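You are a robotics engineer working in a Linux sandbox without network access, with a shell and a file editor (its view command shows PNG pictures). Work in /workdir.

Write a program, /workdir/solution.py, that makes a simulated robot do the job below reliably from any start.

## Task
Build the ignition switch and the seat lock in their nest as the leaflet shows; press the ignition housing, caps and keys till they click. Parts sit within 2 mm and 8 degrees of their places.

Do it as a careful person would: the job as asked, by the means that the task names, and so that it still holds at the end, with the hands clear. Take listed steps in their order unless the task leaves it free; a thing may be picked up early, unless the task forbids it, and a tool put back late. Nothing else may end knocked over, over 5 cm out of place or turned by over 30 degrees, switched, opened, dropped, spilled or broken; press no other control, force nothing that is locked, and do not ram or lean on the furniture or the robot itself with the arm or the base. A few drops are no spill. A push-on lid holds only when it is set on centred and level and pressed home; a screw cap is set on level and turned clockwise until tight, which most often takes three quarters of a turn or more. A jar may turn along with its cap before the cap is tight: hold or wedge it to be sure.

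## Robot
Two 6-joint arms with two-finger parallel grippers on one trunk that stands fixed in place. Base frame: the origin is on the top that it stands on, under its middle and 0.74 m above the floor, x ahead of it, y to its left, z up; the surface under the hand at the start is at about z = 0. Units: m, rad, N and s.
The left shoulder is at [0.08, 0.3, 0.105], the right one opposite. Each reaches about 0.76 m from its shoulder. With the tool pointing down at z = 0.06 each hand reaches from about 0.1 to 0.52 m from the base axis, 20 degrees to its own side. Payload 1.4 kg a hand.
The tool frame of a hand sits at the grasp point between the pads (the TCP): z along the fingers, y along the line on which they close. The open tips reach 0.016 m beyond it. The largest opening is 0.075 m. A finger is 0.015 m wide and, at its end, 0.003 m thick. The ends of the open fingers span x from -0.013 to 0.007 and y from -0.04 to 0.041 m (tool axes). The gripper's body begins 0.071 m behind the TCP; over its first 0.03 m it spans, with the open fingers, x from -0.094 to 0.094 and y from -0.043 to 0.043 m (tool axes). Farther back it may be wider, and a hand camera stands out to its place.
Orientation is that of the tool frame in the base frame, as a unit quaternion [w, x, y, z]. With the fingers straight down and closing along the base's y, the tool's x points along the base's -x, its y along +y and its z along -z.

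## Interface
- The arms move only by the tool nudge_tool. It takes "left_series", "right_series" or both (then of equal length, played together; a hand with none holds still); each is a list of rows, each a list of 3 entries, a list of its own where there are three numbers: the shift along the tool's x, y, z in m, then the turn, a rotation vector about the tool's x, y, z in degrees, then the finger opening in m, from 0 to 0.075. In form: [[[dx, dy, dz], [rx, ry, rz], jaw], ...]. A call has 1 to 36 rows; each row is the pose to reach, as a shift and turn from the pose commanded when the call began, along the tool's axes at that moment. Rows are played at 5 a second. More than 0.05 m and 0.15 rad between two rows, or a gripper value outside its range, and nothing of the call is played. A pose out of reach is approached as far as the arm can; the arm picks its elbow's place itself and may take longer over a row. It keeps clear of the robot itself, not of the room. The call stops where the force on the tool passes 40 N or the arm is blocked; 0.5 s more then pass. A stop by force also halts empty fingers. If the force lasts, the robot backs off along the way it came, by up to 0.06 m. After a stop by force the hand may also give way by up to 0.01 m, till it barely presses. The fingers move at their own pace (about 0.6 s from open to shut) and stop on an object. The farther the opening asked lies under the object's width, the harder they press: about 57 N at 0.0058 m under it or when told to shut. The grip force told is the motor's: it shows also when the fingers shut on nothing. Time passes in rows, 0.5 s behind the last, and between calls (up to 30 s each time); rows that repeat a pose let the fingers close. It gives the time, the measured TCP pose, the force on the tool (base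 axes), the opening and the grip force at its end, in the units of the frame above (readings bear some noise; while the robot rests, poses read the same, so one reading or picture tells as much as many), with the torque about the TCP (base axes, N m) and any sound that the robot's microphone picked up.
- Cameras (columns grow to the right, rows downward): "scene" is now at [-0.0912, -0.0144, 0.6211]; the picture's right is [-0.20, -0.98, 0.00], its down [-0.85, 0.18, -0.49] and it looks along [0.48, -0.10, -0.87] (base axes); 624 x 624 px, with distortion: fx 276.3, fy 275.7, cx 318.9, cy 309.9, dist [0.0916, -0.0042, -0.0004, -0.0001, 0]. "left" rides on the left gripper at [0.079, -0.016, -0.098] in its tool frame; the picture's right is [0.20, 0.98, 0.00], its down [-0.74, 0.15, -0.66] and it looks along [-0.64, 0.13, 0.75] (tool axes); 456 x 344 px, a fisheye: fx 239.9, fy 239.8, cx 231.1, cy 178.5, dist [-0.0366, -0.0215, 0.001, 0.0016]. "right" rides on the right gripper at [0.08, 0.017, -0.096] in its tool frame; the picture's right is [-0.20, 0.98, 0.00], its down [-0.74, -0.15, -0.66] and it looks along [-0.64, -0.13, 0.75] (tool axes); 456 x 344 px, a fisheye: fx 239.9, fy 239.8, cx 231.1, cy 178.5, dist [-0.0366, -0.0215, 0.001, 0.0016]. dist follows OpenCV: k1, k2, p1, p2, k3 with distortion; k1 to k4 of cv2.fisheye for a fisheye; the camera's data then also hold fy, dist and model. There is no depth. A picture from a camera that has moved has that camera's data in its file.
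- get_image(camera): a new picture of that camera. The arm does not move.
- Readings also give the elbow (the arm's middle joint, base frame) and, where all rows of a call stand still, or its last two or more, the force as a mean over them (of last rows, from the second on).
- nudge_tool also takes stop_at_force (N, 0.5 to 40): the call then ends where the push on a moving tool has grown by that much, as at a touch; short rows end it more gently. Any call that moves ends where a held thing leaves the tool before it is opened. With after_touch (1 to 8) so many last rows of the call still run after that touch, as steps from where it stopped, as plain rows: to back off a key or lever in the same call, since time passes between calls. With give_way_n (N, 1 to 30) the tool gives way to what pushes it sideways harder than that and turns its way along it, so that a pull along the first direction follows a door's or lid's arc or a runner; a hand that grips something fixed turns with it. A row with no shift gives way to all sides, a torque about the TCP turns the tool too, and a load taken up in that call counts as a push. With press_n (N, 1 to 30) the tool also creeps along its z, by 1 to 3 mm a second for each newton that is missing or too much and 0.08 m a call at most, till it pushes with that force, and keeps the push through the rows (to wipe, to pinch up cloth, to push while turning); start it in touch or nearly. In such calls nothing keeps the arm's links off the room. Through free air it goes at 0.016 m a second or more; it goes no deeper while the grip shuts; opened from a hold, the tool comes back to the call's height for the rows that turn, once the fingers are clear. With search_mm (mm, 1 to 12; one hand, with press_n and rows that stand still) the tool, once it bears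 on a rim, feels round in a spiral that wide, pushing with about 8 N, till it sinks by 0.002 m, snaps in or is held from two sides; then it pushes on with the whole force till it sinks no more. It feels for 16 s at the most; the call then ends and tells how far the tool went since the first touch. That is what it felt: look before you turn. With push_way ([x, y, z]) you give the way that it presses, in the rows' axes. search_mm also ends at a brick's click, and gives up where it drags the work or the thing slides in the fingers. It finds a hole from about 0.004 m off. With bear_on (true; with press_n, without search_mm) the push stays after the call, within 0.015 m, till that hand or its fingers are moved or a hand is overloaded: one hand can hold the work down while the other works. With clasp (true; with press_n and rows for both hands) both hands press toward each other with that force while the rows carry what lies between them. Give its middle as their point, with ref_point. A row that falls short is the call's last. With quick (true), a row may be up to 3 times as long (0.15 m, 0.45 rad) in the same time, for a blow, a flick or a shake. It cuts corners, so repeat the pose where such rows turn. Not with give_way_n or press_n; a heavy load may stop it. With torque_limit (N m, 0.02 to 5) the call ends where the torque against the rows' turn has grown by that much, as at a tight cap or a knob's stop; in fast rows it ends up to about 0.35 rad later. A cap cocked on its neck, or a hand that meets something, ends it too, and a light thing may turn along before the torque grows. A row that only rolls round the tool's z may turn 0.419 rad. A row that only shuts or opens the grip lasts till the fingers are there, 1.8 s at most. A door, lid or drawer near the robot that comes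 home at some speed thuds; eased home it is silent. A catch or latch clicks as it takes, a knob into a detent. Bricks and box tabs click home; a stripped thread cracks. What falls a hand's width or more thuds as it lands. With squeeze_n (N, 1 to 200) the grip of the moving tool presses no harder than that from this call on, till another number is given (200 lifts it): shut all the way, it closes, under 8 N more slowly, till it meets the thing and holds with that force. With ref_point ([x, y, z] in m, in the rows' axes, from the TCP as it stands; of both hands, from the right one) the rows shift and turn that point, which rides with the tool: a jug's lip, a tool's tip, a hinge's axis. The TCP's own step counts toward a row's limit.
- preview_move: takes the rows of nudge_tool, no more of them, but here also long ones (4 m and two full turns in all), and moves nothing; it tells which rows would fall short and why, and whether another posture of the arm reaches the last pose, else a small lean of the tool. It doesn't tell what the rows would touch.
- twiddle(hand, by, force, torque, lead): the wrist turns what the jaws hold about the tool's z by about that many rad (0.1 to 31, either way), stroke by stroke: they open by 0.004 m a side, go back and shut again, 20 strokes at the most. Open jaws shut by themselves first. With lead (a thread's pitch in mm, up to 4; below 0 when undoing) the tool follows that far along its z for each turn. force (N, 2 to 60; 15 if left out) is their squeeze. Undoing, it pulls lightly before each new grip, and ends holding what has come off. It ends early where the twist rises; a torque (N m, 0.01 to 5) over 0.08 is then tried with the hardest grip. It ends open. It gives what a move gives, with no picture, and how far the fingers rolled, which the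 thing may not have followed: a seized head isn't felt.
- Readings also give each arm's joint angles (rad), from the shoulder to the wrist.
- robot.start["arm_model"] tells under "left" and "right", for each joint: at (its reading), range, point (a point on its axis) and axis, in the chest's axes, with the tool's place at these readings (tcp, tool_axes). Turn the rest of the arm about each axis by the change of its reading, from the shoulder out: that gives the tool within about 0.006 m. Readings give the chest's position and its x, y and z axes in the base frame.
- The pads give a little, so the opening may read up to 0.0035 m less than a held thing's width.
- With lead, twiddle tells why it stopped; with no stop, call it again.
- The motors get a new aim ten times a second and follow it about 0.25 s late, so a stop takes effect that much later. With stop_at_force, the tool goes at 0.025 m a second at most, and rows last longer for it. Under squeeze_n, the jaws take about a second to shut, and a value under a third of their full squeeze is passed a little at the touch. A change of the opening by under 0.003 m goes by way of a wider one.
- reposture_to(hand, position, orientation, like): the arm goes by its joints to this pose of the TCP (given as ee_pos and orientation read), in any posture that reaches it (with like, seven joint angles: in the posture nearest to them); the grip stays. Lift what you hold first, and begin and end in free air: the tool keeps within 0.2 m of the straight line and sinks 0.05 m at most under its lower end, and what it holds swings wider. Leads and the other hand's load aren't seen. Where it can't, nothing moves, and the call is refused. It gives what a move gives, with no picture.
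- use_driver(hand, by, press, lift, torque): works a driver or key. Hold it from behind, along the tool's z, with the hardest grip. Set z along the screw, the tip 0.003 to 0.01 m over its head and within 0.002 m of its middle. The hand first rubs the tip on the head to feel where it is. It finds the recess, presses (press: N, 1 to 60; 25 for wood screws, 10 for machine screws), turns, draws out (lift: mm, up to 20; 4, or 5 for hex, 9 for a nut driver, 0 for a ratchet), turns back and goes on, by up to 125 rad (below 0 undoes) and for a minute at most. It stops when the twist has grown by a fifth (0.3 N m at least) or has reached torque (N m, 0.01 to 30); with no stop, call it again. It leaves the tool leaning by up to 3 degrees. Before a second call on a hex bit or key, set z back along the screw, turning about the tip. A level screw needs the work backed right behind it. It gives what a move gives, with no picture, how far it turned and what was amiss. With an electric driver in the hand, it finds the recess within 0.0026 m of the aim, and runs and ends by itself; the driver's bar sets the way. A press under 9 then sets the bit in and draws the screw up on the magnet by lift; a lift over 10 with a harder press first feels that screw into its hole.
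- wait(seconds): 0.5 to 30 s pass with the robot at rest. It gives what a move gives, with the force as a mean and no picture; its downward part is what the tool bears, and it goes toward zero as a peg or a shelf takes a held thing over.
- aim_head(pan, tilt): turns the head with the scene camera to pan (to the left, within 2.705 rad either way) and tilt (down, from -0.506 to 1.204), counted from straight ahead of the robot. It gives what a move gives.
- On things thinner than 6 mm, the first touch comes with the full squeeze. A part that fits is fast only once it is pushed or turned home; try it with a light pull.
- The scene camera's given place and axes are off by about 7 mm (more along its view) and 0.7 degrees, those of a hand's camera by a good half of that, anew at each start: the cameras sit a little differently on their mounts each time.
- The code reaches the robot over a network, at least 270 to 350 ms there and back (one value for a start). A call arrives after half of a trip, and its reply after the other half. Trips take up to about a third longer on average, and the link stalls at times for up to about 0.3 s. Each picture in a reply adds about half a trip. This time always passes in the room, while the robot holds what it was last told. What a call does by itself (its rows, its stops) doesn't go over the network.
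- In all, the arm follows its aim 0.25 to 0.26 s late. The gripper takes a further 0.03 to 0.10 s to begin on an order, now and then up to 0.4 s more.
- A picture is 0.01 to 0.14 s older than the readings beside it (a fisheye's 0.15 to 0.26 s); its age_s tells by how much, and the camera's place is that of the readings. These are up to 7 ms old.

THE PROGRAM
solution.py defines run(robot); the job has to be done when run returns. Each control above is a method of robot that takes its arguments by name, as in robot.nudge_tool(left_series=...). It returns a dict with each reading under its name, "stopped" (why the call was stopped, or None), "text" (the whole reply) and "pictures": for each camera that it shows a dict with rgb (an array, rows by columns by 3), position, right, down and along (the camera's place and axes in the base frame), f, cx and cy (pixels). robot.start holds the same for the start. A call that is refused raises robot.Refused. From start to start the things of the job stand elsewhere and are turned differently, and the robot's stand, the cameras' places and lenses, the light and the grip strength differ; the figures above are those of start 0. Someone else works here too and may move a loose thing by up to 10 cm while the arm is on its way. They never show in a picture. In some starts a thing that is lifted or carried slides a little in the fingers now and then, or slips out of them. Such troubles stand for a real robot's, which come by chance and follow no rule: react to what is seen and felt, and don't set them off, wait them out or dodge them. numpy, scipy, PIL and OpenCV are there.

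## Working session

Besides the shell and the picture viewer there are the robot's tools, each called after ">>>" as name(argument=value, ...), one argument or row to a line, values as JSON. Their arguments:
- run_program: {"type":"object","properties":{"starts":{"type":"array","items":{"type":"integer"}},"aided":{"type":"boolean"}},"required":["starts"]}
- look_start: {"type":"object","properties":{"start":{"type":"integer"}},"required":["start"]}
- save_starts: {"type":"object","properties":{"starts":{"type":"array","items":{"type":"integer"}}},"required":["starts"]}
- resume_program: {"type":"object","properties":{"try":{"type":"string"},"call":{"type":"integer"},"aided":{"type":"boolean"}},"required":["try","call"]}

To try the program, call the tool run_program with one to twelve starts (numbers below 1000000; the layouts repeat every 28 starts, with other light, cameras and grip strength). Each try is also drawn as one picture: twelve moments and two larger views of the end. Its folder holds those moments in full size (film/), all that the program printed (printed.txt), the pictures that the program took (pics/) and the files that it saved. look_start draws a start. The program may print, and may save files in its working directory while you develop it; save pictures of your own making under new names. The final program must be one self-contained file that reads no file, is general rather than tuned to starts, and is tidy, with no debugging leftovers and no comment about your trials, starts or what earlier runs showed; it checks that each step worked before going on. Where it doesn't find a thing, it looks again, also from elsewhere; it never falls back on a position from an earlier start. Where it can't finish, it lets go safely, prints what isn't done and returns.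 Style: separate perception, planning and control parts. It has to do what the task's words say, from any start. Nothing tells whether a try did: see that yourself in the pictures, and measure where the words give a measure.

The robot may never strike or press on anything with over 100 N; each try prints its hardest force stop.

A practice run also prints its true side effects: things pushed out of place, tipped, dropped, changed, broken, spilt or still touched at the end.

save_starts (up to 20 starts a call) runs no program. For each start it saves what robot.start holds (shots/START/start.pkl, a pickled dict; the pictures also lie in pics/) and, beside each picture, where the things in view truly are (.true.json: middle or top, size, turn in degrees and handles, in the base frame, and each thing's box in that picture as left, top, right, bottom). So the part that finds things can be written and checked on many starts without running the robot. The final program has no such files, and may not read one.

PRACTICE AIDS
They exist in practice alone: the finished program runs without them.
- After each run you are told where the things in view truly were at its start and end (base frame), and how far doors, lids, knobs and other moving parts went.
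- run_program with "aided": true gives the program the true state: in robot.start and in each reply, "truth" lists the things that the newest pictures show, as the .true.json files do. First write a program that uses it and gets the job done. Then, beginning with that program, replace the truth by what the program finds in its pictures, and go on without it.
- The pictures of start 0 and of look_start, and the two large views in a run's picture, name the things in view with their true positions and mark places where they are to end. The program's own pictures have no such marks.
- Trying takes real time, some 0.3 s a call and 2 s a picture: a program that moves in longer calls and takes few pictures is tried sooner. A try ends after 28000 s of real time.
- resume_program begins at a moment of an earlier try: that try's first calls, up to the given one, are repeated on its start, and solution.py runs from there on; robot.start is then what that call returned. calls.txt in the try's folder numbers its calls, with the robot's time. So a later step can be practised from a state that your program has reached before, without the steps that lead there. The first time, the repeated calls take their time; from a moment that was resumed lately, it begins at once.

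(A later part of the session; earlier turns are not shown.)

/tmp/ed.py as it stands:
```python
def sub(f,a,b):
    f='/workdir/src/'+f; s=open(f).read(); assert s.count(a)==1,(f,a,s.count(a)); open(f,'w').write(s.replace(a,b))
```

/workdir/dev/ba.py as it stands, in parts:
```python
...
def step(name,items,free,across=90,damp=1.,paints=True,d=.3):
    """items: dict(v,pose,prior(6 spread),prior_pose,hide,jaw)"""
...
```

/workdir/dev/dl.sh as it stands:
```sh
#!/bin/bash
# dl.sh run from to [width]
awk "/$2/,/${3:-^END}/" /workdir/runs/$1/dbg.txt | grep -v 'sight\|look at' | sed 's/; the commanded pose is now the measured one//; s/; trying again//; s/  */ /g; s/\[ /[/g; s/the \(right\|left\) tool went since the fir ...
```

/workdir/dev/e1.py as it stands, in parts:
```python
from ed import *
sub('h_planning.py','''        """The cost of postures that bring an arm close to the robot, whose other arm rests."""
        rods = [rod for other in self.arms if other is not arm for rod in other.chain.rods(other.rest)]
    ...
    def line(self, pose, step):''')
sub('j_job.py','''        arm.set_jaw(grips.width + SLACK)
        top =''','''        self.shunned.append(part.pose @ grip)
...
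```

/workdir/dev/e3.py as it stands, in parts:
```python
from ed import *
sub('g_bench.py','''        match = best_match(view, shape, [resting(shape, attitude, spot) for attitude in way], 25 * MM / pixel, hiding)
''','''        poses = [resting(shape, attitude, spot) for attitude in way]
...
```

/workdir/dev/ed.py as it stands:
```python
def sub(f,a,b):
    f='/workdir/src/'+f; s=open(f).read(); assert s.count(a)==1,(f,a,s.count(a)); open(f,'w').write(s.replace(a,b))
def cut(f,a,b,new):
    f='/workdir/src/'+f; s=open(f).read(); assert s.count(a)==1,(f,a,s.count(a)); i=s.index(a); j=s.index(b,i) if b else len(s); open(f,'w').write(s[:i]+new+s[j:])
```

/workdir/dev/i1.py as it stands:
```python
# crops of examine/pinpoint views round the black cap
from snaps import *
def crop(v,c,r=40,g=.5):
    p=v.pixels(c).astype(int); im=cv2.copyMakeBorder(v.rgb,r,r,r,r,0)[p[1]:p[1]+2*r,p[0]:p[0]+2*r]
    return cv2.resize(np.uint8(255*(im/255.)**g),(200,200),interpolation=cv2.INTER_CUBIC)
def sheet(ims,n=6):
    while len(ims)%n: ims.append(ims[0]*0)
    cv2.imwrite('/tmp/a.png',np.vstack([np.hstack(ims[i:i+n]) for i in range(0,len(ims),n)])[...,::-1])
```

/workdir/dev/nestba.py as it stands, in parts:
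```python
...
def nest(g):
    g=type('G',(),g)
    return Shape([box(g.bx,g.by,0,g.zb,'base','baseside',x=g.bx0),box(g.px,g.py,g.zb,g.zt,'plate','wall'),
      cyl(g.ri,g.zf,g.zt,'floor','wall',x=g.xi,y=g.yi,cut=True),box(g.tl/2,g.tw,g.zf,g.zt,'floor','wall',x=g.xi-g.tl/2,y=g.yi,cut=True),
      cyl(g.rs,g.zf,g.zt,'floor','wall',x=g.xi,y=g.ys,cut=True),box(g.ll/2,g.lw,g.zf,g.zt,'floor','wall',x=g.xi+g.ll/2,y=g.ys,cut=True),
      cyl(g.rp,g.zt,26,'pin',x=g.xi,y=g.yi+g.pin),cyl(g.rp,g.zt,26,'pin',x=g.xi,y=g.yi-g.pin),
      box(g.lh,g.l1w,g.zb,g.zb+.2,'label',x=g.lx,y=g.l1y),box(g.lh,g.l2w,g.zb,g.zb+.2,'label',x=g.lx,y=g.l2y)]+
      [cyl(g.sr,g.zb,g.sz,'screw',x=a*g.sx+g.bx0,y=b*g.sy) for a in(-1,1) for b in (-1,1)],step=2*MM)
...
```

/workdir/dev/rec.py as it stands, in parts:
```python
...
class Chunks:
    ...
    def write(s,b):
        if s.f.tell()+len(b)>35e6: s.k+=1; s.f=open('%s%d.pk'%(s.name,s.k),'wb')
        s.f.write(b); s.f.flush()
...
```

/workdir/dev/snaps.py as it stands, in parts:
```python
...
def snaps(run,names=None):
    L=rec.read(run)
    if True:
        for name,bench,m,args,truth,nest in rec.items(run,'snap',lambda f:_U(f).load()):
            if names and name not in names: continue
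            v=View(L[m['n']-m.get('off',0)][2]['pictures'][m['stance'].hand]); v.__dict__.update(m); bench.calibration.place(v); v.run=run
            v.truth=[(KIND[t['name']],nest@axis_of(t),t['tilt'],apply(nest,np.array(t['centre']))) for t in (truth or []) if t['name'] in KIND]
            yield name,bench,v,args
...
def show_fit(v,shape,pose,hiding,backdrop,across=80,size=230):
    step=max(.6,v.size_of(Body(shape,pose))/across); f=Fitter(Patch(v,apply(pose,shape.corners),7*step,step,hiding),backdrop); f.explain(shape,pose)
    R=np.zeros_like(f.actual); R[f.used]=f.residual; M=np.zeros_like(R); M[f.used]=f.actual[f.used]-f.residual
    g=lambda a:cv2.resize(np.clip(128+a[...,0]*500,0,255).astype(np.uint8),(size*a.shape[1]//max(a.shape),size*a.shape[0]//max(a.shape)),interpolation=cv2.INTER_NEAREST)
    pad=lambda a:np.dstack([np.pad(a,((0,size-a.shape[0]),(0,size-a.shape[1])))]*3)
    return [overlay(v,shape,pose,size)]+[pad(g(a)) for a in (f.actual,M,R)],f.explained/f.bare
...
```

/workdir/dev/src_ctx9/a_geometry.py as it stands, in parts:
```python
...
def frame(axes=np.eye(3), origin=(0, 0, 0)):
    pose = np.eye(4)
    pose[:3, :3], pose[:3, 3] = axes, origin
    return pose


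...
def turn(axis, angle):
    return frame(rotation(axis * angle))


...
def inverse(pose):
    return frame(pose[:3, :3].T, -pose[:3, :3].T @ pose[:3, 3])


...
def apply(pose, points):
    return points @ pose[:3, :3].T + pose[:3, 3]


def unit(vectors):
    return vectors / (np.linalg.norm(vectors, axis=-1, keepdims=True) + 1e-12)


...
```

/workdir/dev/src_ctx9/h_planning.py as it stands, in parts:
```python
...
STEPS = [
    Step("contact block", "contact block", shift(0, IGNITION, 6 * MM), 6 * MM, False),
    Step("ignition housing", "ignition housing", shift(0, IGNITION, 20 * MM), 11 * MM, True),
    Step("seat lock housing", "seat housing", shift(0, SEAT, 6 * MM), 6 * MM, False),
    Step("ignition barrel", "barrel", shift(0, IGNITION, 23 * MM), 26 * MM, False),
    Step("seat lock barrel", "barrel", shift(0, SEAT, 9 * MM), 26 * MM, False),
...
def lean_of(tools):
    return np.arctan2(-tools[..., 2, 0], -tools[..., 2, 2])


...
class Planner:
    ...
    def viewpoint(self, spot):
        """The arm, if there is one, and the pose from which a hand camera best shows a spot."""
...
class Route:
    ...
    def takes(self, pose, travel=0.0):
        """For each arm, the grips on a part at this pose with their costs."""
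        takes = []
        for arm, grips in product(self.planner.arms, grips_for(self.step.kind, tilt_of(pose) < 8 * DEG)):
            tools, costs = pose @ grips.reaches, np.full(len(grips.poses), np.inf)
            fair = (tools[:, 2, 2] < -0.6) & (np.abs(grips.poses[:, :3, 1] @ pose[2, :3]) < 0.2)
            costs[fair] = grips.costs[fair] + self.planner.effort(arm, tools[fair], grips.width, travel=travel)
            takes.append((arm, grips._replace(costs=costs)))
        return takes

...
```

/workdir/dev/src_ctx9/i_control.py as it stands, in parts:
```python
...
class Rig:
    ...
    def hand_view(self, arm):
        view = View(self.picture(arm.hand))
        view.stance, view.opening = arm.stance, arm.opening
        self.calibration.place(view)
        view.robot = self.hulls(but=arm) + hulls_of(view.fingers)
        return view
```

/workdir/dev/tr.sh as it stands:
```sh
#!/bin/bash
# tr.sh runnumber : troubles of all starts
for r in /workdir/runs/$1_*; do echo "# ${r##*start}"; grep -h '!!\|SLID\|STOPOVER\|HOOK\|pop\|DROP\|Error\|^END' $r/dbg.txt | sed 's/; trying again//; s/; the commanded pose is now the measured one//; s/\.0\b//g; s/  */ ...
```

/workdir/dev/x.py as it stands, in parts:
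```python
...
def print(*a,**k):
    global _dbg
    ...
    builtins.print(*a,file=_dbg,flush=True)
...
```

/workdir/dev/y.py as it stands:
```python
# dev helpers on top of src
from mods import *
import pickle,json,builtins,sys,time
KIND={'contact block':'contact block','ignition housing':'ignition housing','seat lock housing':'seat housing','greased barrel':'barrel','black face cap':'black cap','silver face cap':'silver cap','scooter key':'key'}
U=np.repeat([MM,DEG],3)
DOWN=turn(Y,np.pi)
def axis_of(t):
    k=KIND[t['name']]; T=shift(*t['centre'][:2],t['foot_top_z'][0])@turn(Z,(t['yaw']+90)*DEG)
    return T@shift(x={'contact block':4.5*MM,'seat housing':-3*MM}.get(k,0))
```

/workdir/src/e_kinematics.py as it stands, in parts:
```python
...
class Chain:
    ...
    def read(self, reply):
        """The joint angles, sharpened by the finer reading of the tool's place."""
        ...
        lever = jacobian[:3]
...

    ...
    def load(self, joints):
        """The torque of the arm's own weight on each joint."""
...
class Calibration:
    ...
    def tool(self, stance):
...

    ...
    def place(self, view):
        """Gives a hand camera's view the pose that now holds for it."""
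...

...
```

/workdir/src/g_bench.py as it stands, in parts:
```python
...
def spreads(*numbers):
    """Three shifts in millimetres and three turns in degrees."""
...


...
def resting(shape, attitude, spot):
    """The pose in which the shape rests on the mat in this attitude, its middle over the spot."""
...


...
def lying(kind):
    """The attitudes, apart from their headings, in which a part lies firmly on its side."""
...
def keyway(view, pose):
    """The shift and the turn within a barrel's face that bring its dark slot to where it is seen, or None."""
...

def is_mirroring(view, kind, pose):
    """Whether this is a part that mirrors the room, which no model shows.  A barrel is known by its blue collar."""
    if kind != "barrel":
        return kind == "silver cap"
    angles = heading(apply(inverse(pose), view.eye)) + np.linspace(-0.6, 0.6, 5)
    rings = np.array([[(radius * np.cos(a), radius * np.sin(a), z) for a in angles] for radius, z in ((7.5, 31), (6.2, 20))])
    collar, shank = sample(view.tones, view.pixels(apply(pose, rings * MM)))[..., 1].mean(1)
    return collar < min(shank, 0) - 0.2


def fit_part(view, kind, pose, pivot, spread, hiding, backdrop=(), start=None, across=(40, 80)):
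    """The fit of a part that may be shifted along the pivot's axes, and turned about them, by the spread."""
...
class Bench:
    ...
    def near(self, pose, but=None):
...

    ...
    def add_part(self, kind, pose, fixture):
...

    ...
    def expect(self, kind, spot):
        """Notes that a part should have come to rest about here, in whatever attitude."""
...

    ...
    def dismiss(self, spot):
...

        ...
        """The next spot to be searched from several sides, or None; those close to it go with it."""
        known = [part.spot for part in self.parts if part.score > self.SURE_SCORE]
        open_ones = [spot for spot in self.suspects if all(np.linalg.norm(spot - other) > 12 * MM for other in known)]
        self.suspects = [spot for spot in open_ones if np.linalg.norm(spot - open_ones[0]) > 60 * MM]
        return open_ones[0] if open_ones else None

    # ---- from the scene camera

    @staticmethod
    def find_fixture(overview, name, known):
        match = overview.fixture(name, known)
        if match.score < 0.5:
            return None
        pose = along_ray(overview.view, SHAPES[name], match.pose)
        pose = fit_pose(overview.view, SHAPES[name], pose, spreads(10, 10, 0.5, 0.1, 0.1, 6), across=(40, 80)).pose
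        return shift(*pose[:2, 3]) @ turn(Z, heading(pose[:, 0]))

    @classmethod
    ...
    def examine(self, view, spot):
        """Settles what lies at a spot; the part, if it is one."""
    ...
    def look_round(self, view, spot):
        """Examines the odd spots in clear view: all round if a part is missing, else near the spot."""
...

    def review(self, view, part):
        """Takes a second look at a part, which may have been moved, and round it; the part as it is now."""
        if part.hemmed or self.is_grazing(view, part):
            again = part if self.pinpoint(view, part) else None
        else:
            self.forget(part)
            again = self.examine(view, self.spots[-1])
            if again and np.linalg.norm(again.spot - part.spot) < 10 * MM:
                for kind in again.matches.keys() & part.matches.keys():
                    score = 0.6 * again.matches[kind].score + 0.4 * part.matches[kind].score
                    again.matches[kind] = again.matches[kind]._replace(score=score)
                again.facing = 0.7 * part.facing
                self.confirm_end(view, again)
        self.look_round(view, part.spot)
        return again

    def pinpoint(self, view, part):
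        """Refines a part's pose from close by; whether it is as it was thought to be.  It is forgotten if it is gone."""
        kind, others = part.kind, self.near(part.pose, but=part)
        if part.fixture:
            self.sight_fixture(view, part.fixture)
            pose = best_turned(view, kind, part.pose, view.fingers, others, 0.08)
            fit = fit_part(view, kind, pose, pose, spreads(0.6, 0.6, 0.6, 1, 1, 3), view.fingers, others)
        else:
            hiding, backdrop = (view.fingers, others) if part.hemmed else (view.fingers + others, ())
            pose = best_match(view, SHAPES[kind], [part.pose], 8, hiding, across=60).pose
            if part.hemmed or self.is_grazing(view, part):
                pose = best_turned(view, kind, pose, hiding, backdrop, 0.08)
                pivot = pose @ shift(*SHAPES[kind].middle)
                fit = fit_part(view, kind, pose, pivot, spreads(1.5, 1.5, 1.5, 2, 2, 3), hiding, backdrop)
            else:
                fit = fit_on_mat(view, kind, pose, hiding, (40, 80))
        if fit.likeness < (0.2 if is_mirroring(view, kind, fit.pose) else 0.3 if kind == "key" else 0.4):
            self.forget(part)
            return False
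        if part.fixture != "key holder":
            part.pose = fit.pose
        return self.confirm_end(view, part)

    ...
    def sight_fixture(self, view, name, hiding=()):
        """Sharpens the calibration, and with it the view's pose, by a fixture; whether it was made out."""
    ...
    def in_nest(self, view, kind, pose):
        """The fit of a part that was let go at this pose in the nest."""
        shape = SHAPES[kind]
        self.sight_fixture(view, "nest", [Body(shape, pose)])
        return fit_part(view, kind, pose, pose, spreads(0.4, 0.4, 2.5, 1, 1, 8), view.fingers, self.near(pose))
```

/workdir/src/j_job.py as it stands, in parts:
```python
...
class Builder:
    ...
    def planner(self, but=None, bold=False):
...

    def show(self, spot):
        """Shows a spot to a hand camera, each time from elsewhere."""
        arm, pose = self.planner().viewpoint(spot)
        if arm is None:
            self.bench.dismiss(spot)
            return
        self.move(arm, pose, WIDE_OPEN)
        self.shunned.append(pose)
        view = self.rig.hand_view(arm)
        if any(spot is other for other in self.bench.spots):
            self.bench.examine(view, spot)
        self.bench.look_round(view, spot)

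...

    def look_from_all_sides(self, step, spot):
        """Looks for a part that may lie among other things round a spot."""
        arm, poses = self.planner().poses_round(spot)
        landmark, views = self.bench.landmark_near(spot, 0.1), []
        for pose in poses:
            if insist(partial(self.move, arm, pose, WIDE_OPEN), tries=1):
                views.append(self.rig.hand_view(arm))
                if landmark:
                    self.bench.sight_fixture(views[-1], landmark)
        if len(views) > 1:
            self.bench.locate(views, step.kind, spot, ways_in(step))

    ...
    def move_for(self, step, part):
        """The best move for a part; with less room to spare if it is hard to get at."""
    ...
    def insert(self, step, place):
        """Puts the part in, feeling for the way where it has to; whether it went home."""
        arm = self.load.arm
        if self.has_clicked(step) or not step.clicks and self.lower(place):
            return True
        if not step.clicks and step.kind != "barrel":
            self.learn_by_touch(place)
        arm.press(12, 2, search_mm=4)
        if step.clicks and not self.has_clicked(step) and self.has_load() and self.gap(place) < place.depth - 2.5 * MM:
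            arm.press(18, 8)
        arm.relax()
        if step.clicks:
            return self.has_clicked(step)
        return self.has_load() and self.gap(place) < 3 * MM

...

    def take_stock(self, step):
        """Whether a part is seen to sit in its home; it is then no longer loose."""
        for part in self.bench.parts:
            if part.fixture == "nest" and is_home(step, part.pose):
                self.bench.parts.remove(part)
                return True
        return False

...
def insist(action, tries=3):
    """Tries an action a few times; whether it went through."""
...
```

```bash
cd /workdir; dev/tr.sh 034 | grep -v 'on purpose'
```

```text
# 1051
DROP contact block [ 98. 100. 90.] lies [([193, 177, 10], 0)]
 grip left cost 5 lean 0 > 0 STOPOVER 129s
DROP barrel [ 101. -148. 71.] lies [([-94, 190, 17], 0), ([105, -156, 7], 88)]
!! seat lock barrel: the barrel is no longer as it was seen [186 382s]
DROP barrel [-100. -99. 84.] lies [([0, 32, 40], 0), ([-185, -119, 7], 88)]
!! silver cap: the silver cap does not go home [278 576s]
!! silver cap: the silver cap does not go home [288 598s]
!! silver cap: the silver cap does not go home [317 661s]
!! silver cap: the silver cap does not go home [327 693s]
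!! silver cap: the silver cap does not go home [358 758s]
!! silver cap: the silver cap does not go home [368 790s]
!! silver cap: the silver cap does not go home [401 872s]
!! silver cap: the silver cap does not go home [411 904s]
!! silver cap: the silver cap does not go home [441 981s]
END 981s
# 1053
!! contact block: the right arm has no clear way [51 128s]
DROP barrel [100. 99. 113.] lies [([9, 210, 17], 0), ([70, 103, 7], 88)]
 grip left cost 10.3 lean 2 > 0 STOPOVER 300s
!! seat lock barrel: the barrel is no longer as it was seen [148 309s]
!! seat lock barrel: the grip on the barrel has the wrong width [163 334s]
 grip left cost 11.5 lean -9 > -10 STOPOVER 346s
!! seat lock barrel: the barrel is no longer as it was seen [172 353s]
 grip left cost 13.8 lean 23 > 20 STOPOVER 398s
!! seat lock barrel: the barrel is no longer as it was seen [188 405s]
 grip left cost 13.7 lean -8 > -10 STOPOVER 418s
!! seat lock barrel: the barrel is no longer as it was seen [196 423s]
 grip left cost 15.7 lean -8 > -10 STOPOVER 433s
!! seat lock barrel: the barrel is no longer as it was seen [205 442s]
 grip left cost 16 lean 31 > 30 STOPOVER 460s
!! seat lock barrel: the part has slipped out [217 475s]
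!! stopped in row 2 (left hand): the held thing left the tool [219 478s]
 grip right cost 11.9 lean -23 > -20 STOPOVER 506s
!! seat lock barrel: the barrel is no longer as it was seen [231 514s]
END 514s
# 1054
DROP contact block [-100. 100. 94.] lies [([-267, 108, 10], 180)]
 grip left cost 23.7 lean 39 > -42 STOPOVER 150s
!! contact block: the contact block could not be gripped where it lay [85 230s]
 grip left cost 11.6 lean 21 > -42 STOPOVER 242s
DROP barrel [-52. 150. 90.] lies [([-46, 129, 7], 88), ([91, 33, 17], 0)]
DROP barrel [-98. 99. 108.] lies [([-101, 106, 7], 88), ([-0, 32, 40], 0)]
DROP key [ -48. -151. 117.] lies [([35, -229, 31], 0), ([-62, -175, 3], 90)]
 grip right cost 12.6 lean -1 > 0 STOPOVER 726s
DROP key [-102. -101. 79.] lies [([-0, 33, 56], 1), ([-156, 4, 3], 90)]
 grip left cost 13.2 lean 0 > 0 STOPOVER 795s
END 870s
# 1056
DROP contact block [-100. 152. 71.] lies [([-146, 73, 10], 180)]
 grip left cost 24.3 lean 40 > -42 STOPOVER 146s
 grip right cost 26.1 lean 29 > 30 STOPOVER 207s
!! contact block: the contact block could not be gripped where it lay [118 294s]
!! contact block: the contact block could not be gripped where it lay [125 316s]
!! contact block: the contact block could not be gripped where it lay [132 340s]
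!! contact block: the contact block could not be gripped where it lay [141 370s]
 grip right cost 24.2 lean 40 > -42 STOPOVER 405s
!! contact block: the contact block could not be gripped where it lay [175 466s]
!! contact block: the contact block could not be gripped where it lay [200 556s]
 grip right cost 23.1 lean -40 > 42 STOPOVER 575s
!! contact block: the fingers met something on their way to the contact block [217 604s]
 grip right cost 22.9 lean -40 > 42 STOPOVER 685s
!! contact block: the contact block is no longer as it was seen [236 690s]
END 690s
```

```bash
cd /workdir; dev/dl.sh 034_start1051 'DROP barrel .-100' '== black' 125;  dev/dl.sh 034_start1053 'DROP barrel' '205 442' 125 | grep -v 'in hand\|aligned\|lowered\|inserted'
```

```text
DROP barrel [-100. -99. 84.] lies [([0.0, 32.0, 40.0], 0), ([-185.0, -119.0, 7.0], 88)]
!! seat lock barrel: dropped on purpose [203 422s]
 examine #206 [-100. -99.] d 105 black -0.07 barrel -0.14 silver -0.35 BLANK
 examine #206 [-175. -108.] d 111 barrel 0.82 black 0.19 silver 0.16 {err [-1.6 -2.3 -0.7] yaw 76 tilt 88/88}
 examine #209 [-187. -121.] d 22 barrel 0.65 silver 0.21 black 0.09 {err [-2.7 0.6 0.1] yaw 69 tilt 88/88}
 grip right cost 6.8 lean -38 > 50 443s
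 pinpoint #212 True 0.26 {err [-2.5 0.8 0.1] yaw 65 tilt 87/88}
 taken #215 open 13.5 0.14 [0.2 1.1 -0.2 1.7 -0.9 -0. ] {err [-2.5 0.3 0.1] yaw 65 tilt 87/87}
 in hand #218 0.69 [0. -0. -0.3 -0.3 -0.6 0.3] {err [-0.5 0.8 1. ] yaw -65 tilt 1/2} T [10.4 0.1 21.2]
 in hand #222 0.73 [-0.2 0. -0.1 0.1 -0.1 -0.1] {err [-0.5 0.6 1. ] yaw -65 tilt 0/2} T [10.1 0.2 21.1]
 in hand #224 0.73 [-0.1 -0. -0. 0. -0.1 -0. ] {err [0.3 0.3 0.8] yaw -65 tilt 0/2} T [10.5 0.3 20.3]
 aligned [0.3 0.2 17.8 -0.2 -0.1 0. ] 467s
 lowered True [0.6 0.1 -1.9 -0.2 -0.1 -0.1]
 inserted True [0.6 0.1 -1.9 -0.2 -0.1 -0.1] 471s
 in nest #229 0.63 vis 1.00 [0. 0. -0.3 0.5 1.2 0. ] {err [0.4 -0.1 -2.3] yaw -66 tilt 1/1}
== black cap call 229 474s
DROP barrel [100. 99. 113.] lies [([9.0, 210.0, 17.0], 0), ([70.0, 103.0, 7.0], 88)]
!! ignition barrel: dropped on purpose [120 252s]
 examine #122 [100. 99.] d 107 barrel 0.67 silver 0.59 black 0.08 {err [-0.2 -1.6 -0.4] yaw 88 tilt 89/88}
 examine #124 [8. 211.] d 75 barrel 1.06 silver 0.40 black 0.23 {err [-1.4 0.4 -0.1] yaw -0 tilt 0/0}
 grip left cost 0.6 lean 0 > 0 261s
 pinpoint #127 True 0.9 {err [-0.5 0.5 -0.4] yaw -1 tilt 0/0}
 taken #130 open 13.6 0.88 [-0.6 0.3 -0.1 0.5 0.2 0. ] {err [-0.1 -0.1 -0.6] yaw 0 tilt 1/1}
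 in nest #142 0.98 vis 1.00 [0. 0.1 -1.2 0.1 0.4 180. ] {err [0.1 -0.8 -1.2] yaw -1 tilt 0/0}
== seat lock barrel call 142 292s
 examine #144 [70. 101.] d 65 barrel 0.72 silver 0.47 black 0.11 {err [-1.1 -0.9 -0.4] yaw 83 tilt 88/88}
 grip left cost 10.3 lean 2 > 0 STOPOVER 300s
 pinpoint #148 False 0.09 {err [-1.1 -0.9 -0.4] yaw 83 tilt 88/88}
!! seat lock barrel: the barrel is no longer as it was seen [148 309s]
 examine #151 [69. 102.] d 106 silver 0.61 barrel 0.59 black 0.27 {IS barrel err [11.5 -3.1 0.9] yaw 3 tilt 0/88}
 examine #151 [50. 107.] d 86 black 0.21 barrel 0.19 silver 0.09 BLANK
 examine #153 [78. 100.] d 75 barrel 0.54 silver 0.45 black 0.15 {err [14.2 0.6 9.8] yaw 3 tilt 0/88}
 grip left cost 0.6 lean -0 > 0 318s
 pinpoint #157 True 0.43 {err [14.2 4. 9.8] yaw 3 tilt 0/88}
 pinpoint #160 True 0.47 {err [14.7 5.5 9.9] yaw 3 tilt 0/88}
!! seat lock barrel: the grip on the barrel has the wrong width [163 334s]
 examine #166 [85. 108.] d 106 barrel 0.69 silver 0.56 black 0.09 {err [0.4 -0.1 0.3] yaw 85 tilt 90/88}
 examine #168 [70. 103.] d 46 barrel 0.76 silver 0.17 black 0.09 {err [-1.6 -0.3 -0.6] yaw 84 tilt 89/88}
 grip left cost 11.5 lean -9 > -10 STOPOVER 346s
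 pinpoint #172 False 0.09 {err [-1.6 -0.3 -0.6] yaw 84 tilt 89/88}
!! seat lock barrel: the barrel is no longer as it was seen [172 353s]
 examine #175 [68. 103.] d 106 barrel 0.80 silver 0.19 black 0.11 {err [-0.7 -1.5 -0. ] yaw 81 tilt 88/88}
 examine #177 [69. 101.] d 51 barrel 0.64 silver 0.17 black 0.13 {err [-1.6 -0.1 -0.1] yaw 66 tilt 88/88}
 examine #180 [68. 103.] d 60 barrel 0.75 silver 0.20 black 0.18 {err [1.5 -1.5 -0.9] yaw 76 tilt 87/88}
 grip left cost 13.8 lean 23 > 20 STOPOVER 398s
 pinpoint #186 True 0.51 {err [0.3 0.7 -0.1] yaw 85 tilt 89/88}
 pinpoint #188 False 0.17 {err [0.3 0.7 -0.1] yaw 85 tilt 89/88}
!! seat lock barrel: the barrel is no longer as it was seen [188 405s]
 examine #191 [70. 104.] d 106 barrel 0.48 silver 0.17 black 0.14 {err [0. -1.9 -0.4] yaw 83 tilt 88/88}
 examine #193 [70. 101.] d 50 barrel 0.74 silver 0.16 black 0.11 {err [-1.3 0.5 -0.5] yaw 80 tilt 88/88}
 grip left cost 13.7 lean -8 > -10 STOPOVER 418s
 pinpoint #196 False 0.08 {err [-1.3 0.5 -0.5] yaw 80 tilt 88/88}
!! seat lock barrel: the barrel is no longer as it was seen [196 423s]
 examine #199 [69. 103.] d 48 barrel 0.75 silver 0.19 black 0.13 {err [-0.1 0. -0.7] yaw 80 tilt 88/88}
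 examine #201 [70. 103.] d 50 barrel 0.70 silver 0.16 black 0.14 {err [-1.5 -0.9 -0.5] yaw 83 tilt 88/88}
 grip left cost 15.7 lean -8 > -10 STOPOVER 433s
 pinpoint #205 False 0.2 {err [-1.5 -0.9 -0.5] yaw 83 tilt 88/88}
!! seat lock barrel: the barrel is no longer as it was seen [205 442s]
```

```bash
cd /workdir/dev && cat > i6.py <<'E'
from i1 import *
ims=[]
for run,ns in (('034_start1053',(148,172,188,196)),('034_start1051',(212,224,229))):
    for name,b,v,a in snaps(run,['pinpoint','in_hand','in_nest']):
        if v.n not in ns: continue
        sh=SHAPES['barrel']; pose=a[0].pose if name=='pinpoint' else v.tool@a[0].held if name=='in_hand' else a[1]
        if name=='in_nest': pose=b.in_nest(v,*a).pose
        im=crop(v,apply(pose,sh.middle),50,1); cv2.putText(im,'%d'%v.n,(3,14),0,.5,(255,0,0),1); ims.append(im)
        pics,l=show_fit(v,sh,pose,v.fingers,(),size=200); print(v.n,round(l,2),is_mirroring(v,'barrel',pose),keyway(v,pose) is not None,round(unit(apply(inverse(pose),v.eye)-sh.high)[2],2))
        if v.n in (148,196,212): ims+=[pics[0][:200,:200]]+pics[1:3]
sheet(ims)
E
OMP_NUM_THREADS=1 python i6.py
```

```text
148 0.07 True False -0.5
172 -0.0 True False -0.38
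188 0.07 True False -0.73
196 -0.05 True False -0.37
212 0.24 True False 0.03
224 0.73 False False 0.04
229 0.46 False False 0.37
```

View /tmp/a.png

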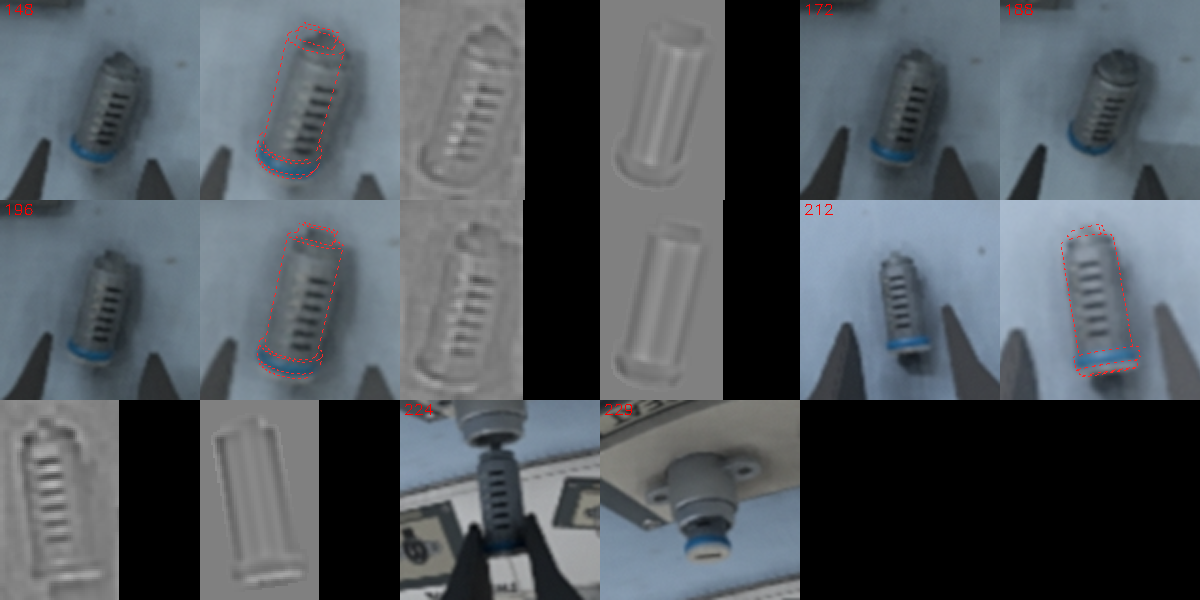

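```bash
cd /workdir/dev && python - <<'E'
from ed import *
cut('j_job.py','''        if step.clicks:
            return True
        fit = self.bench.in_nest''','    def take_stock','''        return step.clicks or self.inspect(step, arm, frame(place.pose[:3, :3], step.home[:3, 3]))

    def inspect(self, step, arm, pose):
        """Looks how a part sits that was let go in the nest, from elsewhere if need be; whether it is home."""
        fit, plain = self.bench.in_nest(self.rig.hand_view(arm), step.kind, pose)
        for _ in range(3):
            if not plain and (view := self.view_of(pose[:2, 3])):
                fit, plain = self.bench.in_nest(view, step.kind, pose)
        if fit.likeness < 0.35:
            self.bench.expect(step.kind, pose[:2, 3])
            return False
        self.bench.add_part(step.kind, fit.pose, "nest")
        return self.take_stock(step)

''')
cut('j_job.py','    def show(self, spot):','    def look_from_all_sides','''    def view_of(self, spot):
        """A hand camera's view of a spot, each time from elsewhere; or None."""
        for _ in range(3):
            arm, pose = self.planner().viewpoint(spot)
            if arm and insist(partial(self.move, arm, pose, WIDE_OPEN), tries=1):
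                self.shunned.append(pose)
                return self.rig.hand_view(arm)
        return None

    def look_at(self, spot):
        view = self.view_of(spot)
        if view is None:
            self.bench.dismiss(spot)
            return
        if any(spot is other for other in self.bench.spots):
            self.bench.examine(view, spot)
        self.bench.look_round(view, spot)

''')
cut('g_bench.py','''        """The fit of a part that was let go at this pose in the nest."""''',None,'''        """The fit of a part that was let go at this pose in the nest, and whether the view shows it plainly."""
        self.sight_fixture(view, "nest", [Body(SHAPES[kind], pose)])
        fit = fit_part(view, kind, pose, pose, spreads(0.4, 0.4, 2.5, 1, 1, 8), view.fingers, self.near(pose))
        plain = fit.likeness > 0.5 and not is_grazing(view, pose)
        return fit, plain and (kind != "barrel" or keyway(view, fit.pose) is not None)
''')
cut('g_bench.py','''    @staticmethod
    def is_grazing''','    def review','')
sub('g_bench.py','''def is_mirroring(view''','''def is_grazing(view, pose):
    """Whether the view is too flat to tell how far away a thing rests."""
    return unit(view.eye - pose[:3, 3])[2] < 0.6


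def is_mirroring(view''')
s=open('../src/g_bench.py').read().replace('self.is_grazing(view, part)','is_grazing(view, part.pose)'); open('../src/g_bench.py','w').write(s)
sub('g_bench.py','''        if fit.likeness < (0.2 if is_mirroring(view, kind, fit.pose) else 0.3 if kind == "key" else 0.4):
''','''        allowance = (0.6 if kind == "barrel" else 0.2) * is_mirroring(view, kind, fit.pose) + 0.1 * (kind == "key")
        if fit.likeness + allowance < 0.4:
''')
E
cd ..; dev/dl.sh 034_start1056 'DROP' '175 466' 112 | grep -v 'aligned\|lowered\|inserted\|BLANK' | head -50
```

```text
DROP contact block [-100. 152. 71.] lies [([-146.0, 73.0, 10.0], 180)]
!! contact block: dropped on purpose [51 119s]
 examine #54 [-100. 152.] d 111 igniti 0.48 barrel 0.41 seat h 0.37 {err [-26. -32. -0.1] yaw -37 tilt 0/0}
 examine #56 [-65. 188.] d 111 igniti 0.77 seat h 0.62 silver 0.58 {err [0.9 -0.4 -0.1] yaw -1 tilt 0/0}
 examine #56 [-160. 70.] d 156 contac 0.73 black 0.50 igniti 0.27 {err [1.2 -0.8 -1.2] yaw -179 tilt 180/180}
 pinpoint #58 True 0.89 {err [0.6 -1.3 -0.9] yaw -179 tilt 180/180}
 grip left cost 24.3 lean 40 > -42 STOPOVER 146s
 pinpoint #62 True 0.9 {err [0.4 -1.5 -0.3] yaw -179 tilt 180/180}
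 taken #65 open 37.5 0.87 [0.2 0.4 -0.5 0.1 0.3 0.7] {err [0.5 -1.9 -0.1] yaw -180 tilt 179/179}
 in hand #68 -0.13 [0.5 -0.3 -0.1 -0. -0.1 -2.1] {err [0.3 1.1 -0.3] yaw -175 tilt 98/99} T [0.8 0.1 13.6]
 in hand #72 0.11 [0.2 -0. 0.1 0. 0.9 -1.1] {err [-0.4 0.7 -0.3] yaw -165 tilt 97/99} T [1.5 0.5 14.2]
 in hand #75 0.1 [-0. -0.1 0.1 0. -0. -0.4] {err [0.2 1.1 0.5] yaw -160 tilt 98/99} T [0.4 0.1 14.4]
 examine #80 [150. 150.] d 109 contac 0.74 igniti 0.41 seat h 0.40 {err [1.2 0. 0.5] yaw 91 tilt 89/90}
 examine #83 [144. 149.] d 129 contac 0.81 black 0.58 igniti 0.37 {err [0.3 -2.7 -0.9] yaw 91 tilt 91/90}
 grip right cost 26.1 lean 29 > 30 STOPOVER 207s
 pinpoint #87 True 0.89 {err [0.9 -2. -0.8] yaw 91 tilt 91/90}
 taken #92 open 27.4 0.89 [0.7 -1.1 1.9 -0.6 0.7 0.8] {err [0.8 -1.3 -1.5] yaw 91 tilt 91/90}
 in hand #95 0.88 [-0. -0.1 0.1 0.1 0.2 0.4] {err [-0.4 -0.1 -0.1] yaw 89 tilt 90/89} T [-2. 3.5 24.9]
 in hand #99 0.79 [0.3 -0.1 0.2 -0. 0.1 0.1] {err [-0.5 -0.1 -1. ] yaw 88 tilt 90/89} T [-2.3 3.4 24.4]
 examine #104 [-51. -150.] d 107 contac 0.77 seat h 0.41 black 0.32 {err [-1.1 -0.5 0.4] yaw 90 tilt 90/90}
survey ['nest', 'leaflet', 'barrel stand', 'key holder'] 2 [[-57, -145]]
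 examine #112 [-57. -145.] d 108 contac 0.80 seat h 0.35 black 0.32 {err [0.5 0.4 0.1] yaw 90 tilt 90/90}
 examine #114 [-49. -149.] d 29 contac 0.42 silver 0.29 seat h 0.26 {err [0.3 0.5 0.2] yaw 91 tilt 91/90}
!! contact block: the contact block could not be gripped where it lay [118 294s]
 examine #121 [-73. -188.] d 108 contac 0.68 igniti 0.41 silver 0.27 {err [7.1 -3.9 0.8] yaw -90 tilt 90/90}
!! contact block: the contact block could not be gripped where it lay [125 316s]
 examine #128 [-30. -154.] d 77 contac 0.56 seat h 0.25 igniti 0.23 {err [-0.5 1.2 0.7] yaw 89 tilt 88/90}
!! contact block: the contact block could not be gripped where it lay [132 340s]
 examine #135 [-6. -135.] d 109 contac 0.71 silver 0.33 black 0.31 {err [-0.7 0.8 1. ] yaw 90 tilt 89/90}
 examine #137 [-15. -142.] d 49 contac 0.55 igniti 0.38 silver 0.28 {err [1.1 -0.6 4.9] yaw 86 tilt 90/90}
!! contact block: the contact block could not be gripped where it lay [141 370s]
 examine #144 [27. -121.] d 109 contac 0.80 black 0.55 seat h 0.32 {err [1.1 -0.4 -0.4] yaw 180 tilt 180/180}
 pinpoint #146 True 0.85 {err [0.3 -0.2 -2.1] yaw 179 tilt 179/180}
 pinpoint #148 True 0.85 {err [0.4 -0.6 -1.7] yaw -180 tilt 179/180}
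 grip right cost 24.2 lean 40 > -42 STOPOVER 405s
 pinpoint #153 True 0.86 {err [0.6 -0.1 -1.6] yaw 180 tilt 179/180}
 taken #156 open 28.6 0.86 [0.5 -0.1 -0.6 0.2 -0.2 0.2] {err [0.9 -0.1 -1.6] yaw 179 tilt 180/180}
 in hand #159 0.87 [-0. -0.2 0.2 0. 0. 0.3] {err [0. -1.7 -2.3] yaw 106 tilt 98/97} T [8.6 2. 11.9]
 in hand #162 0.87 [-0. -0. 0.1 0. 0.1 -0.1] {err [0.2 -1.5 -3.1] yaw 107 tilt 98/97} T [9. 1.9 11.2]
 examine #167 [-50. -249.] d 107 contac 0.60 seat h 0.31 igniti 0.30 {err [0.2 -4.2 -0.2] yaw 87 tilt 95/90}
 examine #169 [-47. -254.] d 32 seat h 0.50 contac 0.47 igniti 0.33 {IS contact block err [-3. -3.2 -3.8] yaw -9
!! contact block: the contact block could not be gripped where it lay [175 466s]
```

```bash
cd /workdir/dev && python - <<'E'
from ed import *
sub('h_planning.py','@ pose[2, :3]) < 0.2)','@ pose[2, :3]) < 0.45)')
E
cat > i7.py <<'E'
from y import *
import glob
f=sorted(glob.glob('/workdir/runs/034_start1056/c*.pkl'),key=lambda s:int(s.split('/c')[-1][:-4]))[0]
B,nest,n=pickle.load(open(f,'rb')); b=B.bench
for st in (0,1,2):
  k=STEPS[st].kind; sh=SHAPES[k]
  for A in lying(k)[::2]:
    out=[]; t0=time.time()
    for yaw in range(0,360,90):
        pose=resting(sh,turn(Z,yaw*DEG)@A,(-.06,-.15)); b.add_part(k,pose,None); p=b.parts[-1]
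        m=B.move_for(STEPS[st],p); b.parts.pop()
        out.append('%.0f'%m.cost+(' w%.0f %.0f>%.0f c%.0f%s'%(m.grips.width/MM,lean_of(pose@m.grips.poses[m.index])/DEG,lean_of(m.place.pose@m.grips.poses[m.index])/DEG,(pose@m.grips.poses[m.index])[2,1]/DEG,'N'*m.place.in_nest) if m.arm else ''))
    print(k[:6],A[2,:3].round(2),' | '.join(out),'%.1fs'%((time.time()-t0)/4))
E
OMP_NUM_THREADS=1 python i7.py
```

```text
contac [ 0.26 -0.97  0.  ] 11 w39 -20>42 c-15 | 10 w39 -30>42 c-15 | 12 w30 30>-42 c-15 | 12 w30 -30>42 c15 0.5s
contac [ 0.28 -0.65 -0.7 ] 22 w39 7>-40 c16 | 22 w39 -7>40 c-16 | 23 w30 -17>30 c15 | 22 w39 7>-40 c16 3.0s
contac [-0.19 -0.69 -0.69] 20 w39 -5>40 c11 | 21 w39 -5>40 c11 | 21 w39 5>-40 c-11 | 20 w39 -25>20 c11 2.1s
contac [-0.26 -0.97  0.  ] 20 w39 0>0 c15 | 10 w39 -30>42 c15 | 10 w39 20>-42 c-15 | 10 w39 -30>42 c15 0.3s
contac [-0.71 -0.71  0.  ] inf | 10 w30 -30>42 c-15 | inf | inf 0.1s
contac [-0.97 -0.26  0.  ] 11 w30 -20>42 c-0 | 9 w30 -30>42 c-0 | 9 w30 20>-42 c-0 | 9 w30 40>-42 c-0 0.3s
igniti [0.97 0.26 0.  ] 10 w28 -20>42 c0 | 6 w28 40>-50 c-0N | 9 w28 20>-42 c-0 | 8 w28 40>-42 c-0 0.9s
seat h [ 0.97 -0.26  0.  ] 10 w22 -20>42 c-0 | 9 w22 -30>42 c-0 | 9 w22 20>-48 c0 | 9 w22 40>-42 c0 0.9s
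seat h [-0.7  -0.62 -0.36] 12 w22 -11>10 c3 | 12 w22 -21>0 c3 | 16 w22 -12>10 c17 | 12 w22 41>-48 c-3 0.4s
seat h [-0.9   0.   -0.43] 11 w22 -16>10 c0 | 11 w22 -16>10 c0 | 15 w22 -6>20 c13 | 12 w22 -16>10 c0 0.4s
seat h [-0.75  0.66  0.  ] 9 w22 -20>42 c-4 | 8 w22 -40>50 c-4N | 10 w22 20>-48 c4 | 7 w22 40>-50 c-11N 0.1s
seat h [-0.18  0.68  0.71] 4 w22 -14>30 c10N | 3 w22 -35>10 c-0N | 2 w22 25>-20 c-0N | 2 w22 25>-20 c-0N 0.1s
```

>>> run_program(
  starts=[1051,1053,1056,1057],
  aided=true,
)

```text
start 1051: the program ran to its end; ended at 988 s after 457 calls; force stops 0; side effects: none; picture: runs/035_start1051/film.png
truly, at the start (base frame, m): contact block middle [0.317, -0.049, 0.01], turned 39.0 degrees; seat lock housing middle [0.14, -0.134, 0.015], turned -146.0 degrees; greased barrel middle [0.154, 0.188, 0.017], turned 136.0 degrees; greased barrel middle [0.375, 0.289, 0.017], turned -38.0 degrees; ignition housing middle [0.397, 0.207, 0.015], turned -137.0 degrees; black face cap middle [0.162, 0.05, 0.008], turned 154.0 degrees; silver face cap middle [0.367, 0.02, 0.008], turned -152.0 degrees; scooter key middle [0.283, -0.231, 0.031], turned -90.0 degrees; scooter key middle [0.283, -0.273, 0.031], turned -90.0 degrees; leaflet middle [0.507, -0.12, 0.133], turned -89.0 degrees; stock carton middle [0.6, 0.48, 0.045], turned -84.0 degrees; stock carton middle [0.61, -0.47, 0.045], turned -94.0 degrees
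truly, at the end (base frame, m): contact block middle [0.243, 0.03, 0.016], turned -91.0 degrees; seat lock housing middle [0.251, -0.044, 0.021], turned -90.0 degrees; ignition housing middle [0.248, 0.03, 0.035], turned 91.0 degrees; black face cap middle [0.248, 0.03, 0.051], turned 140.0 degrees; silver face cap middle [0.248, -0.044, 0.037], turned -107.0 degrees; scooter key middle [0.248, 0.03, 0.056], turned -90.0 degrees; scooter key middle [0.249, -0.043, 0.042], turned -90.0 degrees; stock carton middle [0.6, 0.48, 0.045], turned -84.0 degrees; stock carton middle [0.61, -0.47, 0.045], turned -94.0 degrees; leaflet middle [0.507, -0.12, 0.133], turned -89.0 degrees

start 1053: the program ran to its end; ended at 1178 s after 553 calls; force stops 1, the hardest at 40 N; side effects: sc key on the floor; picture: runs/035_start1053/film.png
truly, at the start (base frame, m): contact block middle [0.167, 0.099, 0.01], turned 179.0 degrees; seat lock housing middle [0.417, 0.016, 0.015], turned 133.0 degrees; greased barrel middle [0.307, 0.208, 0.017], turned 17.0 degrees; greased barrel middle [0.306, 0.135, 0.017], turned -66.0 degrees; ignition housing middle [0.26, 0.387, 0.015], turned -89.0 degrees; black face cap middle [0.181, -0.038, 0.008], turned -26.0 degrees; silver face cap middle [0.159, -0.228, 0.008], turned -141.0 degrees; scooter key middle [0.333, -0.231, 0.031], turned -90.0 degrees; scooter key middle [0.333, -0.273, 0.031], turned -90.0 degrees; leaflet middle [0.582, 0.09, 0.133], turned -88.0 degrees; stock carton middle [0.65, 0.48, 0.045], turned -84.0 degrees; stock carton middle [0.66, -0.47, 0.045], turned -94.0 degrees
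truly, at the end (base frame, m): contact block middle [0.294, 0.03, 0.016], turned -89.0 degrees; seat lock housing middle [0.3, -0.05, 0.02], turned -120.0 degrees; ignition housing middle [0.298, 0.03, 0.035], turned -89.0 degrees; black face cap middle [0.298, 0.03, 0.051], turned 4.0 degrees; silver face cap middle [0.323, -0.067, 0.024], turned -150.0 degrees; scooter key middle [0.299, 0.031, 0.056], turned -91.0 degrees; scooter key middle [-0.748, 0.351, -0.728], turned -59.0 degrees; leaflet middle [0.582, 0.09, 0.133], turned -88.0 degrees; stock carton middle [0.65, 0.48, 0.045], turned -84.0 degrees
ABORTED

start 1056: the program ran to its end; ended at 1005 s after 456 calls; force stops 0; side effects: none; picture: runs/035_start1056/film.png
truly, at the start (base frame, m): contact block middle [0.434, 0.081, 0.01], turned -146.0 degrees; seat lock housing middle [0.286, 0.115, 0.015], turned -78.0 degrees; greased barrel middle [0.401, -0.095, 0.017], turned 180.0 degrees; greased barrel middle [0.19, -0.046, 0.017], turned -47.0 degrees; ignition housing middle [0.193, 0.203, 0.015], turned -111.0 degrees; black face cap middle [0.369, -0.205, 0.008], turned -16.0 degrees; silver face cap middle [0.208, -0.098, 0.008], turned -45.0 degrees; scooter key middle [0.333, -0.281, 0.031], turned -90.0 degrees; scooter key middle [0.333, -0.323, 0.031], turned -90.0 degrees; leaflet middle [0.572, -0.184, 0.133], turned -86.0 degrees; stock carton middle [0.65, 0.43, 0.045], turned -84.0 degrees; stock carton middle [0.66, -0.52, 0.045], turned -94.0 degrees
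truly, at the end (base frame, m): contact block middle [0.294, -0.02, 0.016], turned -90.0 degrees; seat lock housing middle [0.301, -0.094, 0.021], turned -90.0 degrees; ignition housing middle [0.298, -0.02, 0.035], turned -90.0 degrees; black face cap middle [0.298, -0.02, 0.051], turned -92.0 degrees; silver face cap middle [0.298, -0.094, 0.037], turned -61.0 degrees; scooter key middle [0.299, -0.093, 0.042], turned 92.0 degrees; scooter key middle [0.298, -0.02, 0.056], turned -90.0 degrees; stock carton middle [0.65, 0.43, 0.045], turned -84.0 degrees

start 1057: the program ran to its end; ended at 880 s after 414 calls; force stops 0; side effects: none; picture: runs/035_start1057/film.png
truly, at the start (base frame, m): contact block middle [0.459, 0.298, 0.01], turned -102.0 degrees; seat lock housing middle [0.228, -0.179, 0.015], turned 178.0 degrees; greased barrel middle [0.529, 0.143, 0.017], turned 173.0 degrees; greased barrel middle [0.239, 0.211, 0.017], turned 71.0 degrees; ignition housing middle [0.11, 0.118, 0.015], turned 105.0 degrees; black face cap middle [0.42, 0.046, 0.008], turned -72.0 degrees; silver face cap middle [0.276, 0.083, 0.008], turned -94.0 degrees; scooter key middle [0.333, -0.281, 0.031], turned -90.0 degrees; scooter key middle [0.333, -0.323, 0.031], turned -90.0 degrees; leaflet middle [0.578, -0.101, 0.133], turned -87.0 degrees; stock carton middle [0.65, 0.43, 0.045], turned -84.0 degrees; stock carton middle [0.66, -0.52, 0.045], turned -94.0 degrees
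truly, at the end (base frame, m): contact block middle [0.293, -0.02, 0.016], turned -90.0 degrees; seat lock housing middle [0.301, -0.094, 0.021], turned -90.0 degrees; greased barrel middle [0.298, -0.02, 0.04], turned -92.0 degrees; ignition housing middle [0.298, -0.02, 0.035], turned 90.0 degrees; black face cap middle [0.298, -0.02, 0.051], turned -72.0 degrees; silver face cap middle [0.298, -0.094, 0.037], turned -109.0 degrees; scooter key middle [0.298, -0.02, 0.056], turned -90.0 degrees; scooter key middle [0.299, -0.094, 0.042], turned -90.0 degrees; stock carton middle [0.65, 0.43, 0.045], turned -84.0 degrees
```

```bash
cd /workdir; dev/tr.sh 035 | grep -v 'on purpose\|HOOK in_nest'
```

```text
# 1051
DROP contact block [ 98. 101. 91.] lies [([224, 165, 10], 0)]
!! ignition housing: stopped in row 17 (left hand): the held thing left the tool [119 264s]
!! ignition housing: stopped in row 13 (left hand): the held thing left the tool [133 287s]
DROP barrel [-101. -147. 100.] lies [([-94, 190, 17], 0), ([-105, -106, 7], 88)]
DROP barrel [ 99. -100. 102.] lies [([0, 32, 40], 0), ([104, -87, 7], 88)]
 grip right cost 14 lean -2 > 0 STOPOVER 518s
!! seat lock barrel: the part has slipped out [246 540s]
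!! stopped in row 1 (right hand): the held thing left the tool [248 544s]
 grip left cost 13.4 lean 3 > 0 STOPOVER 569s
DROP key [-45. 147. 76.] lies [([35, -229, 31], 0), ([-9, 169, 3], 90)]
 grip left cost 13.4 lean 0 > 0 STOPOVER 876s
DROP key [-51. 149. 80.] lies [([0, 32, 56], 0), ([-62, 153, 3], 90)]
 grip left cost 14 lean 10 > 10 STOPOVER 906s
END 987s
# 1053
!! contact block: the right arm has no clear way [49 127s]
DROP barrel [100. 103. 113.] lies [([9, 210, 17], 0), ([59, 109, 7], 88)]
DROP barrel [-100. -151. 104.] lies [([-0, 33, 40], 0), ([-110, -150, 7], 88)]
 grip right cost 10.6 lean -14 > -10 STOPOVER 348s
!! seat lock barrel: stopped in row 1 (right hand): the force on the tool passed its limit at 40 N (the readings are from after the stop) [1
DROP key [-102. 98. 112.] lies [([35, -229, 31], 0), ([-116, -14, 12], 94)]
DROP key [-50. 151. 107.] lies [([1, 32, 56], 2), ([-67, 152, 3], 90)]
 grip left cost 13.4 lean 0 > 0 STOPOVER 650s
!! seat lock key: the fingers met something on their way to the key [343 698s]
 grip left cost 13 lean -0 > 0 STOPOVER 709s
 in hand #380 0.59 SLID open 19.9 [ 6. 0.7 4.1 -0.3 15.3 -0.1] {err [0.6 2.8 1.6] yaw -5 tilt 16/0} T [22.1 -0.8 30.6]
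!! seat lock key: stopped in row 1 (left hand): the held thing left the tool [393 801s]
!! seat lock key: stopped in row 5 (left hand): the held thing left the tool [415 856s]
 grip right cost 14.3 lean -0 > 0 STOPOVER 915s
!! seat lock key: the fingers met something on their way to the key [471 978s]
!! seat lock key: the fingers met something on their way to the key [481 993s]
 [499 1029s] stopped in row 2 (left hand): it sank and bears again, or is held from two sides {'the left tool went since the first touch': [
!! seat lock key: the seat lock key does not go home [501 1033s]
!! seat lock key: the grip on the key has the wrong width [529 1088s]
!! seat lock key: the key could not be gripped where it lay [553 1178s]
END 1178s
# 1056
DROP contact block [-101. 152. 71.] lies [([-103, 38, 13], 90)]
 grip right cost 22.2 lean -1 > 0 STOPOVER 145s
 grip right cost 10.4 lean 20 > -42 STOPOVER 186s
!! seat lock housing: stopped in row 12 (left hand): the held thing left the tool [153 333s]
DROP barrel [-98. 99. 117.] lies [([103, -43, 17], 0), ([-74, 82, 7], 88)]
DROP barrel [ -96. -150. 67.] lies [([-0, 32, 40], 0), ([-111, -187, 7], 88)]
!! seat lock barrel: the barrel could not be gripped where it lay [260 600s]
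DROP key [-98. 98. 105.] lies [([-107, 42, 3], 90), ([35, -271, 31], 0)]
!! seat lock key: the grip on the key has the wrong width [401 862s]
DROP key [ -1. 153. 99.] lies [([84, 124, 3], 90), ([-0, 32, 56], 0)]
END 1005s
# 1057
DROP contact block [-100. 151. 67.] lies [([-185, 48, 10], 0)]
 grip left cost 5.8 lean -20 > -20 STOPOVER 173s
DROP barrel [-102. -99. 101.] lies [([-116, -112, 7], 88)]
DROP barrel [-103. 151. 66.] lies [([-0, 32, 40], 0), ([-86, 176, 7], 88)]
 in hand #257 0.88 SLID open 13.6 [ 0.4 -0.4 1.6 -0.2 -1.3 7.5] {err [ 0.6 0.3 -0.7] yaw 1 tilt 3/3} T [ 1.3 -0.9 23.4]
DROP key [ 1. 150. 104.] lies [([35, -229, 31], 0), ([41, 108, 12], 94)]
DROP key [ 0. 154. 74.] lies [([-0, 32, 56], 0), ([123, 172, 12], 94)]
END 880s
```

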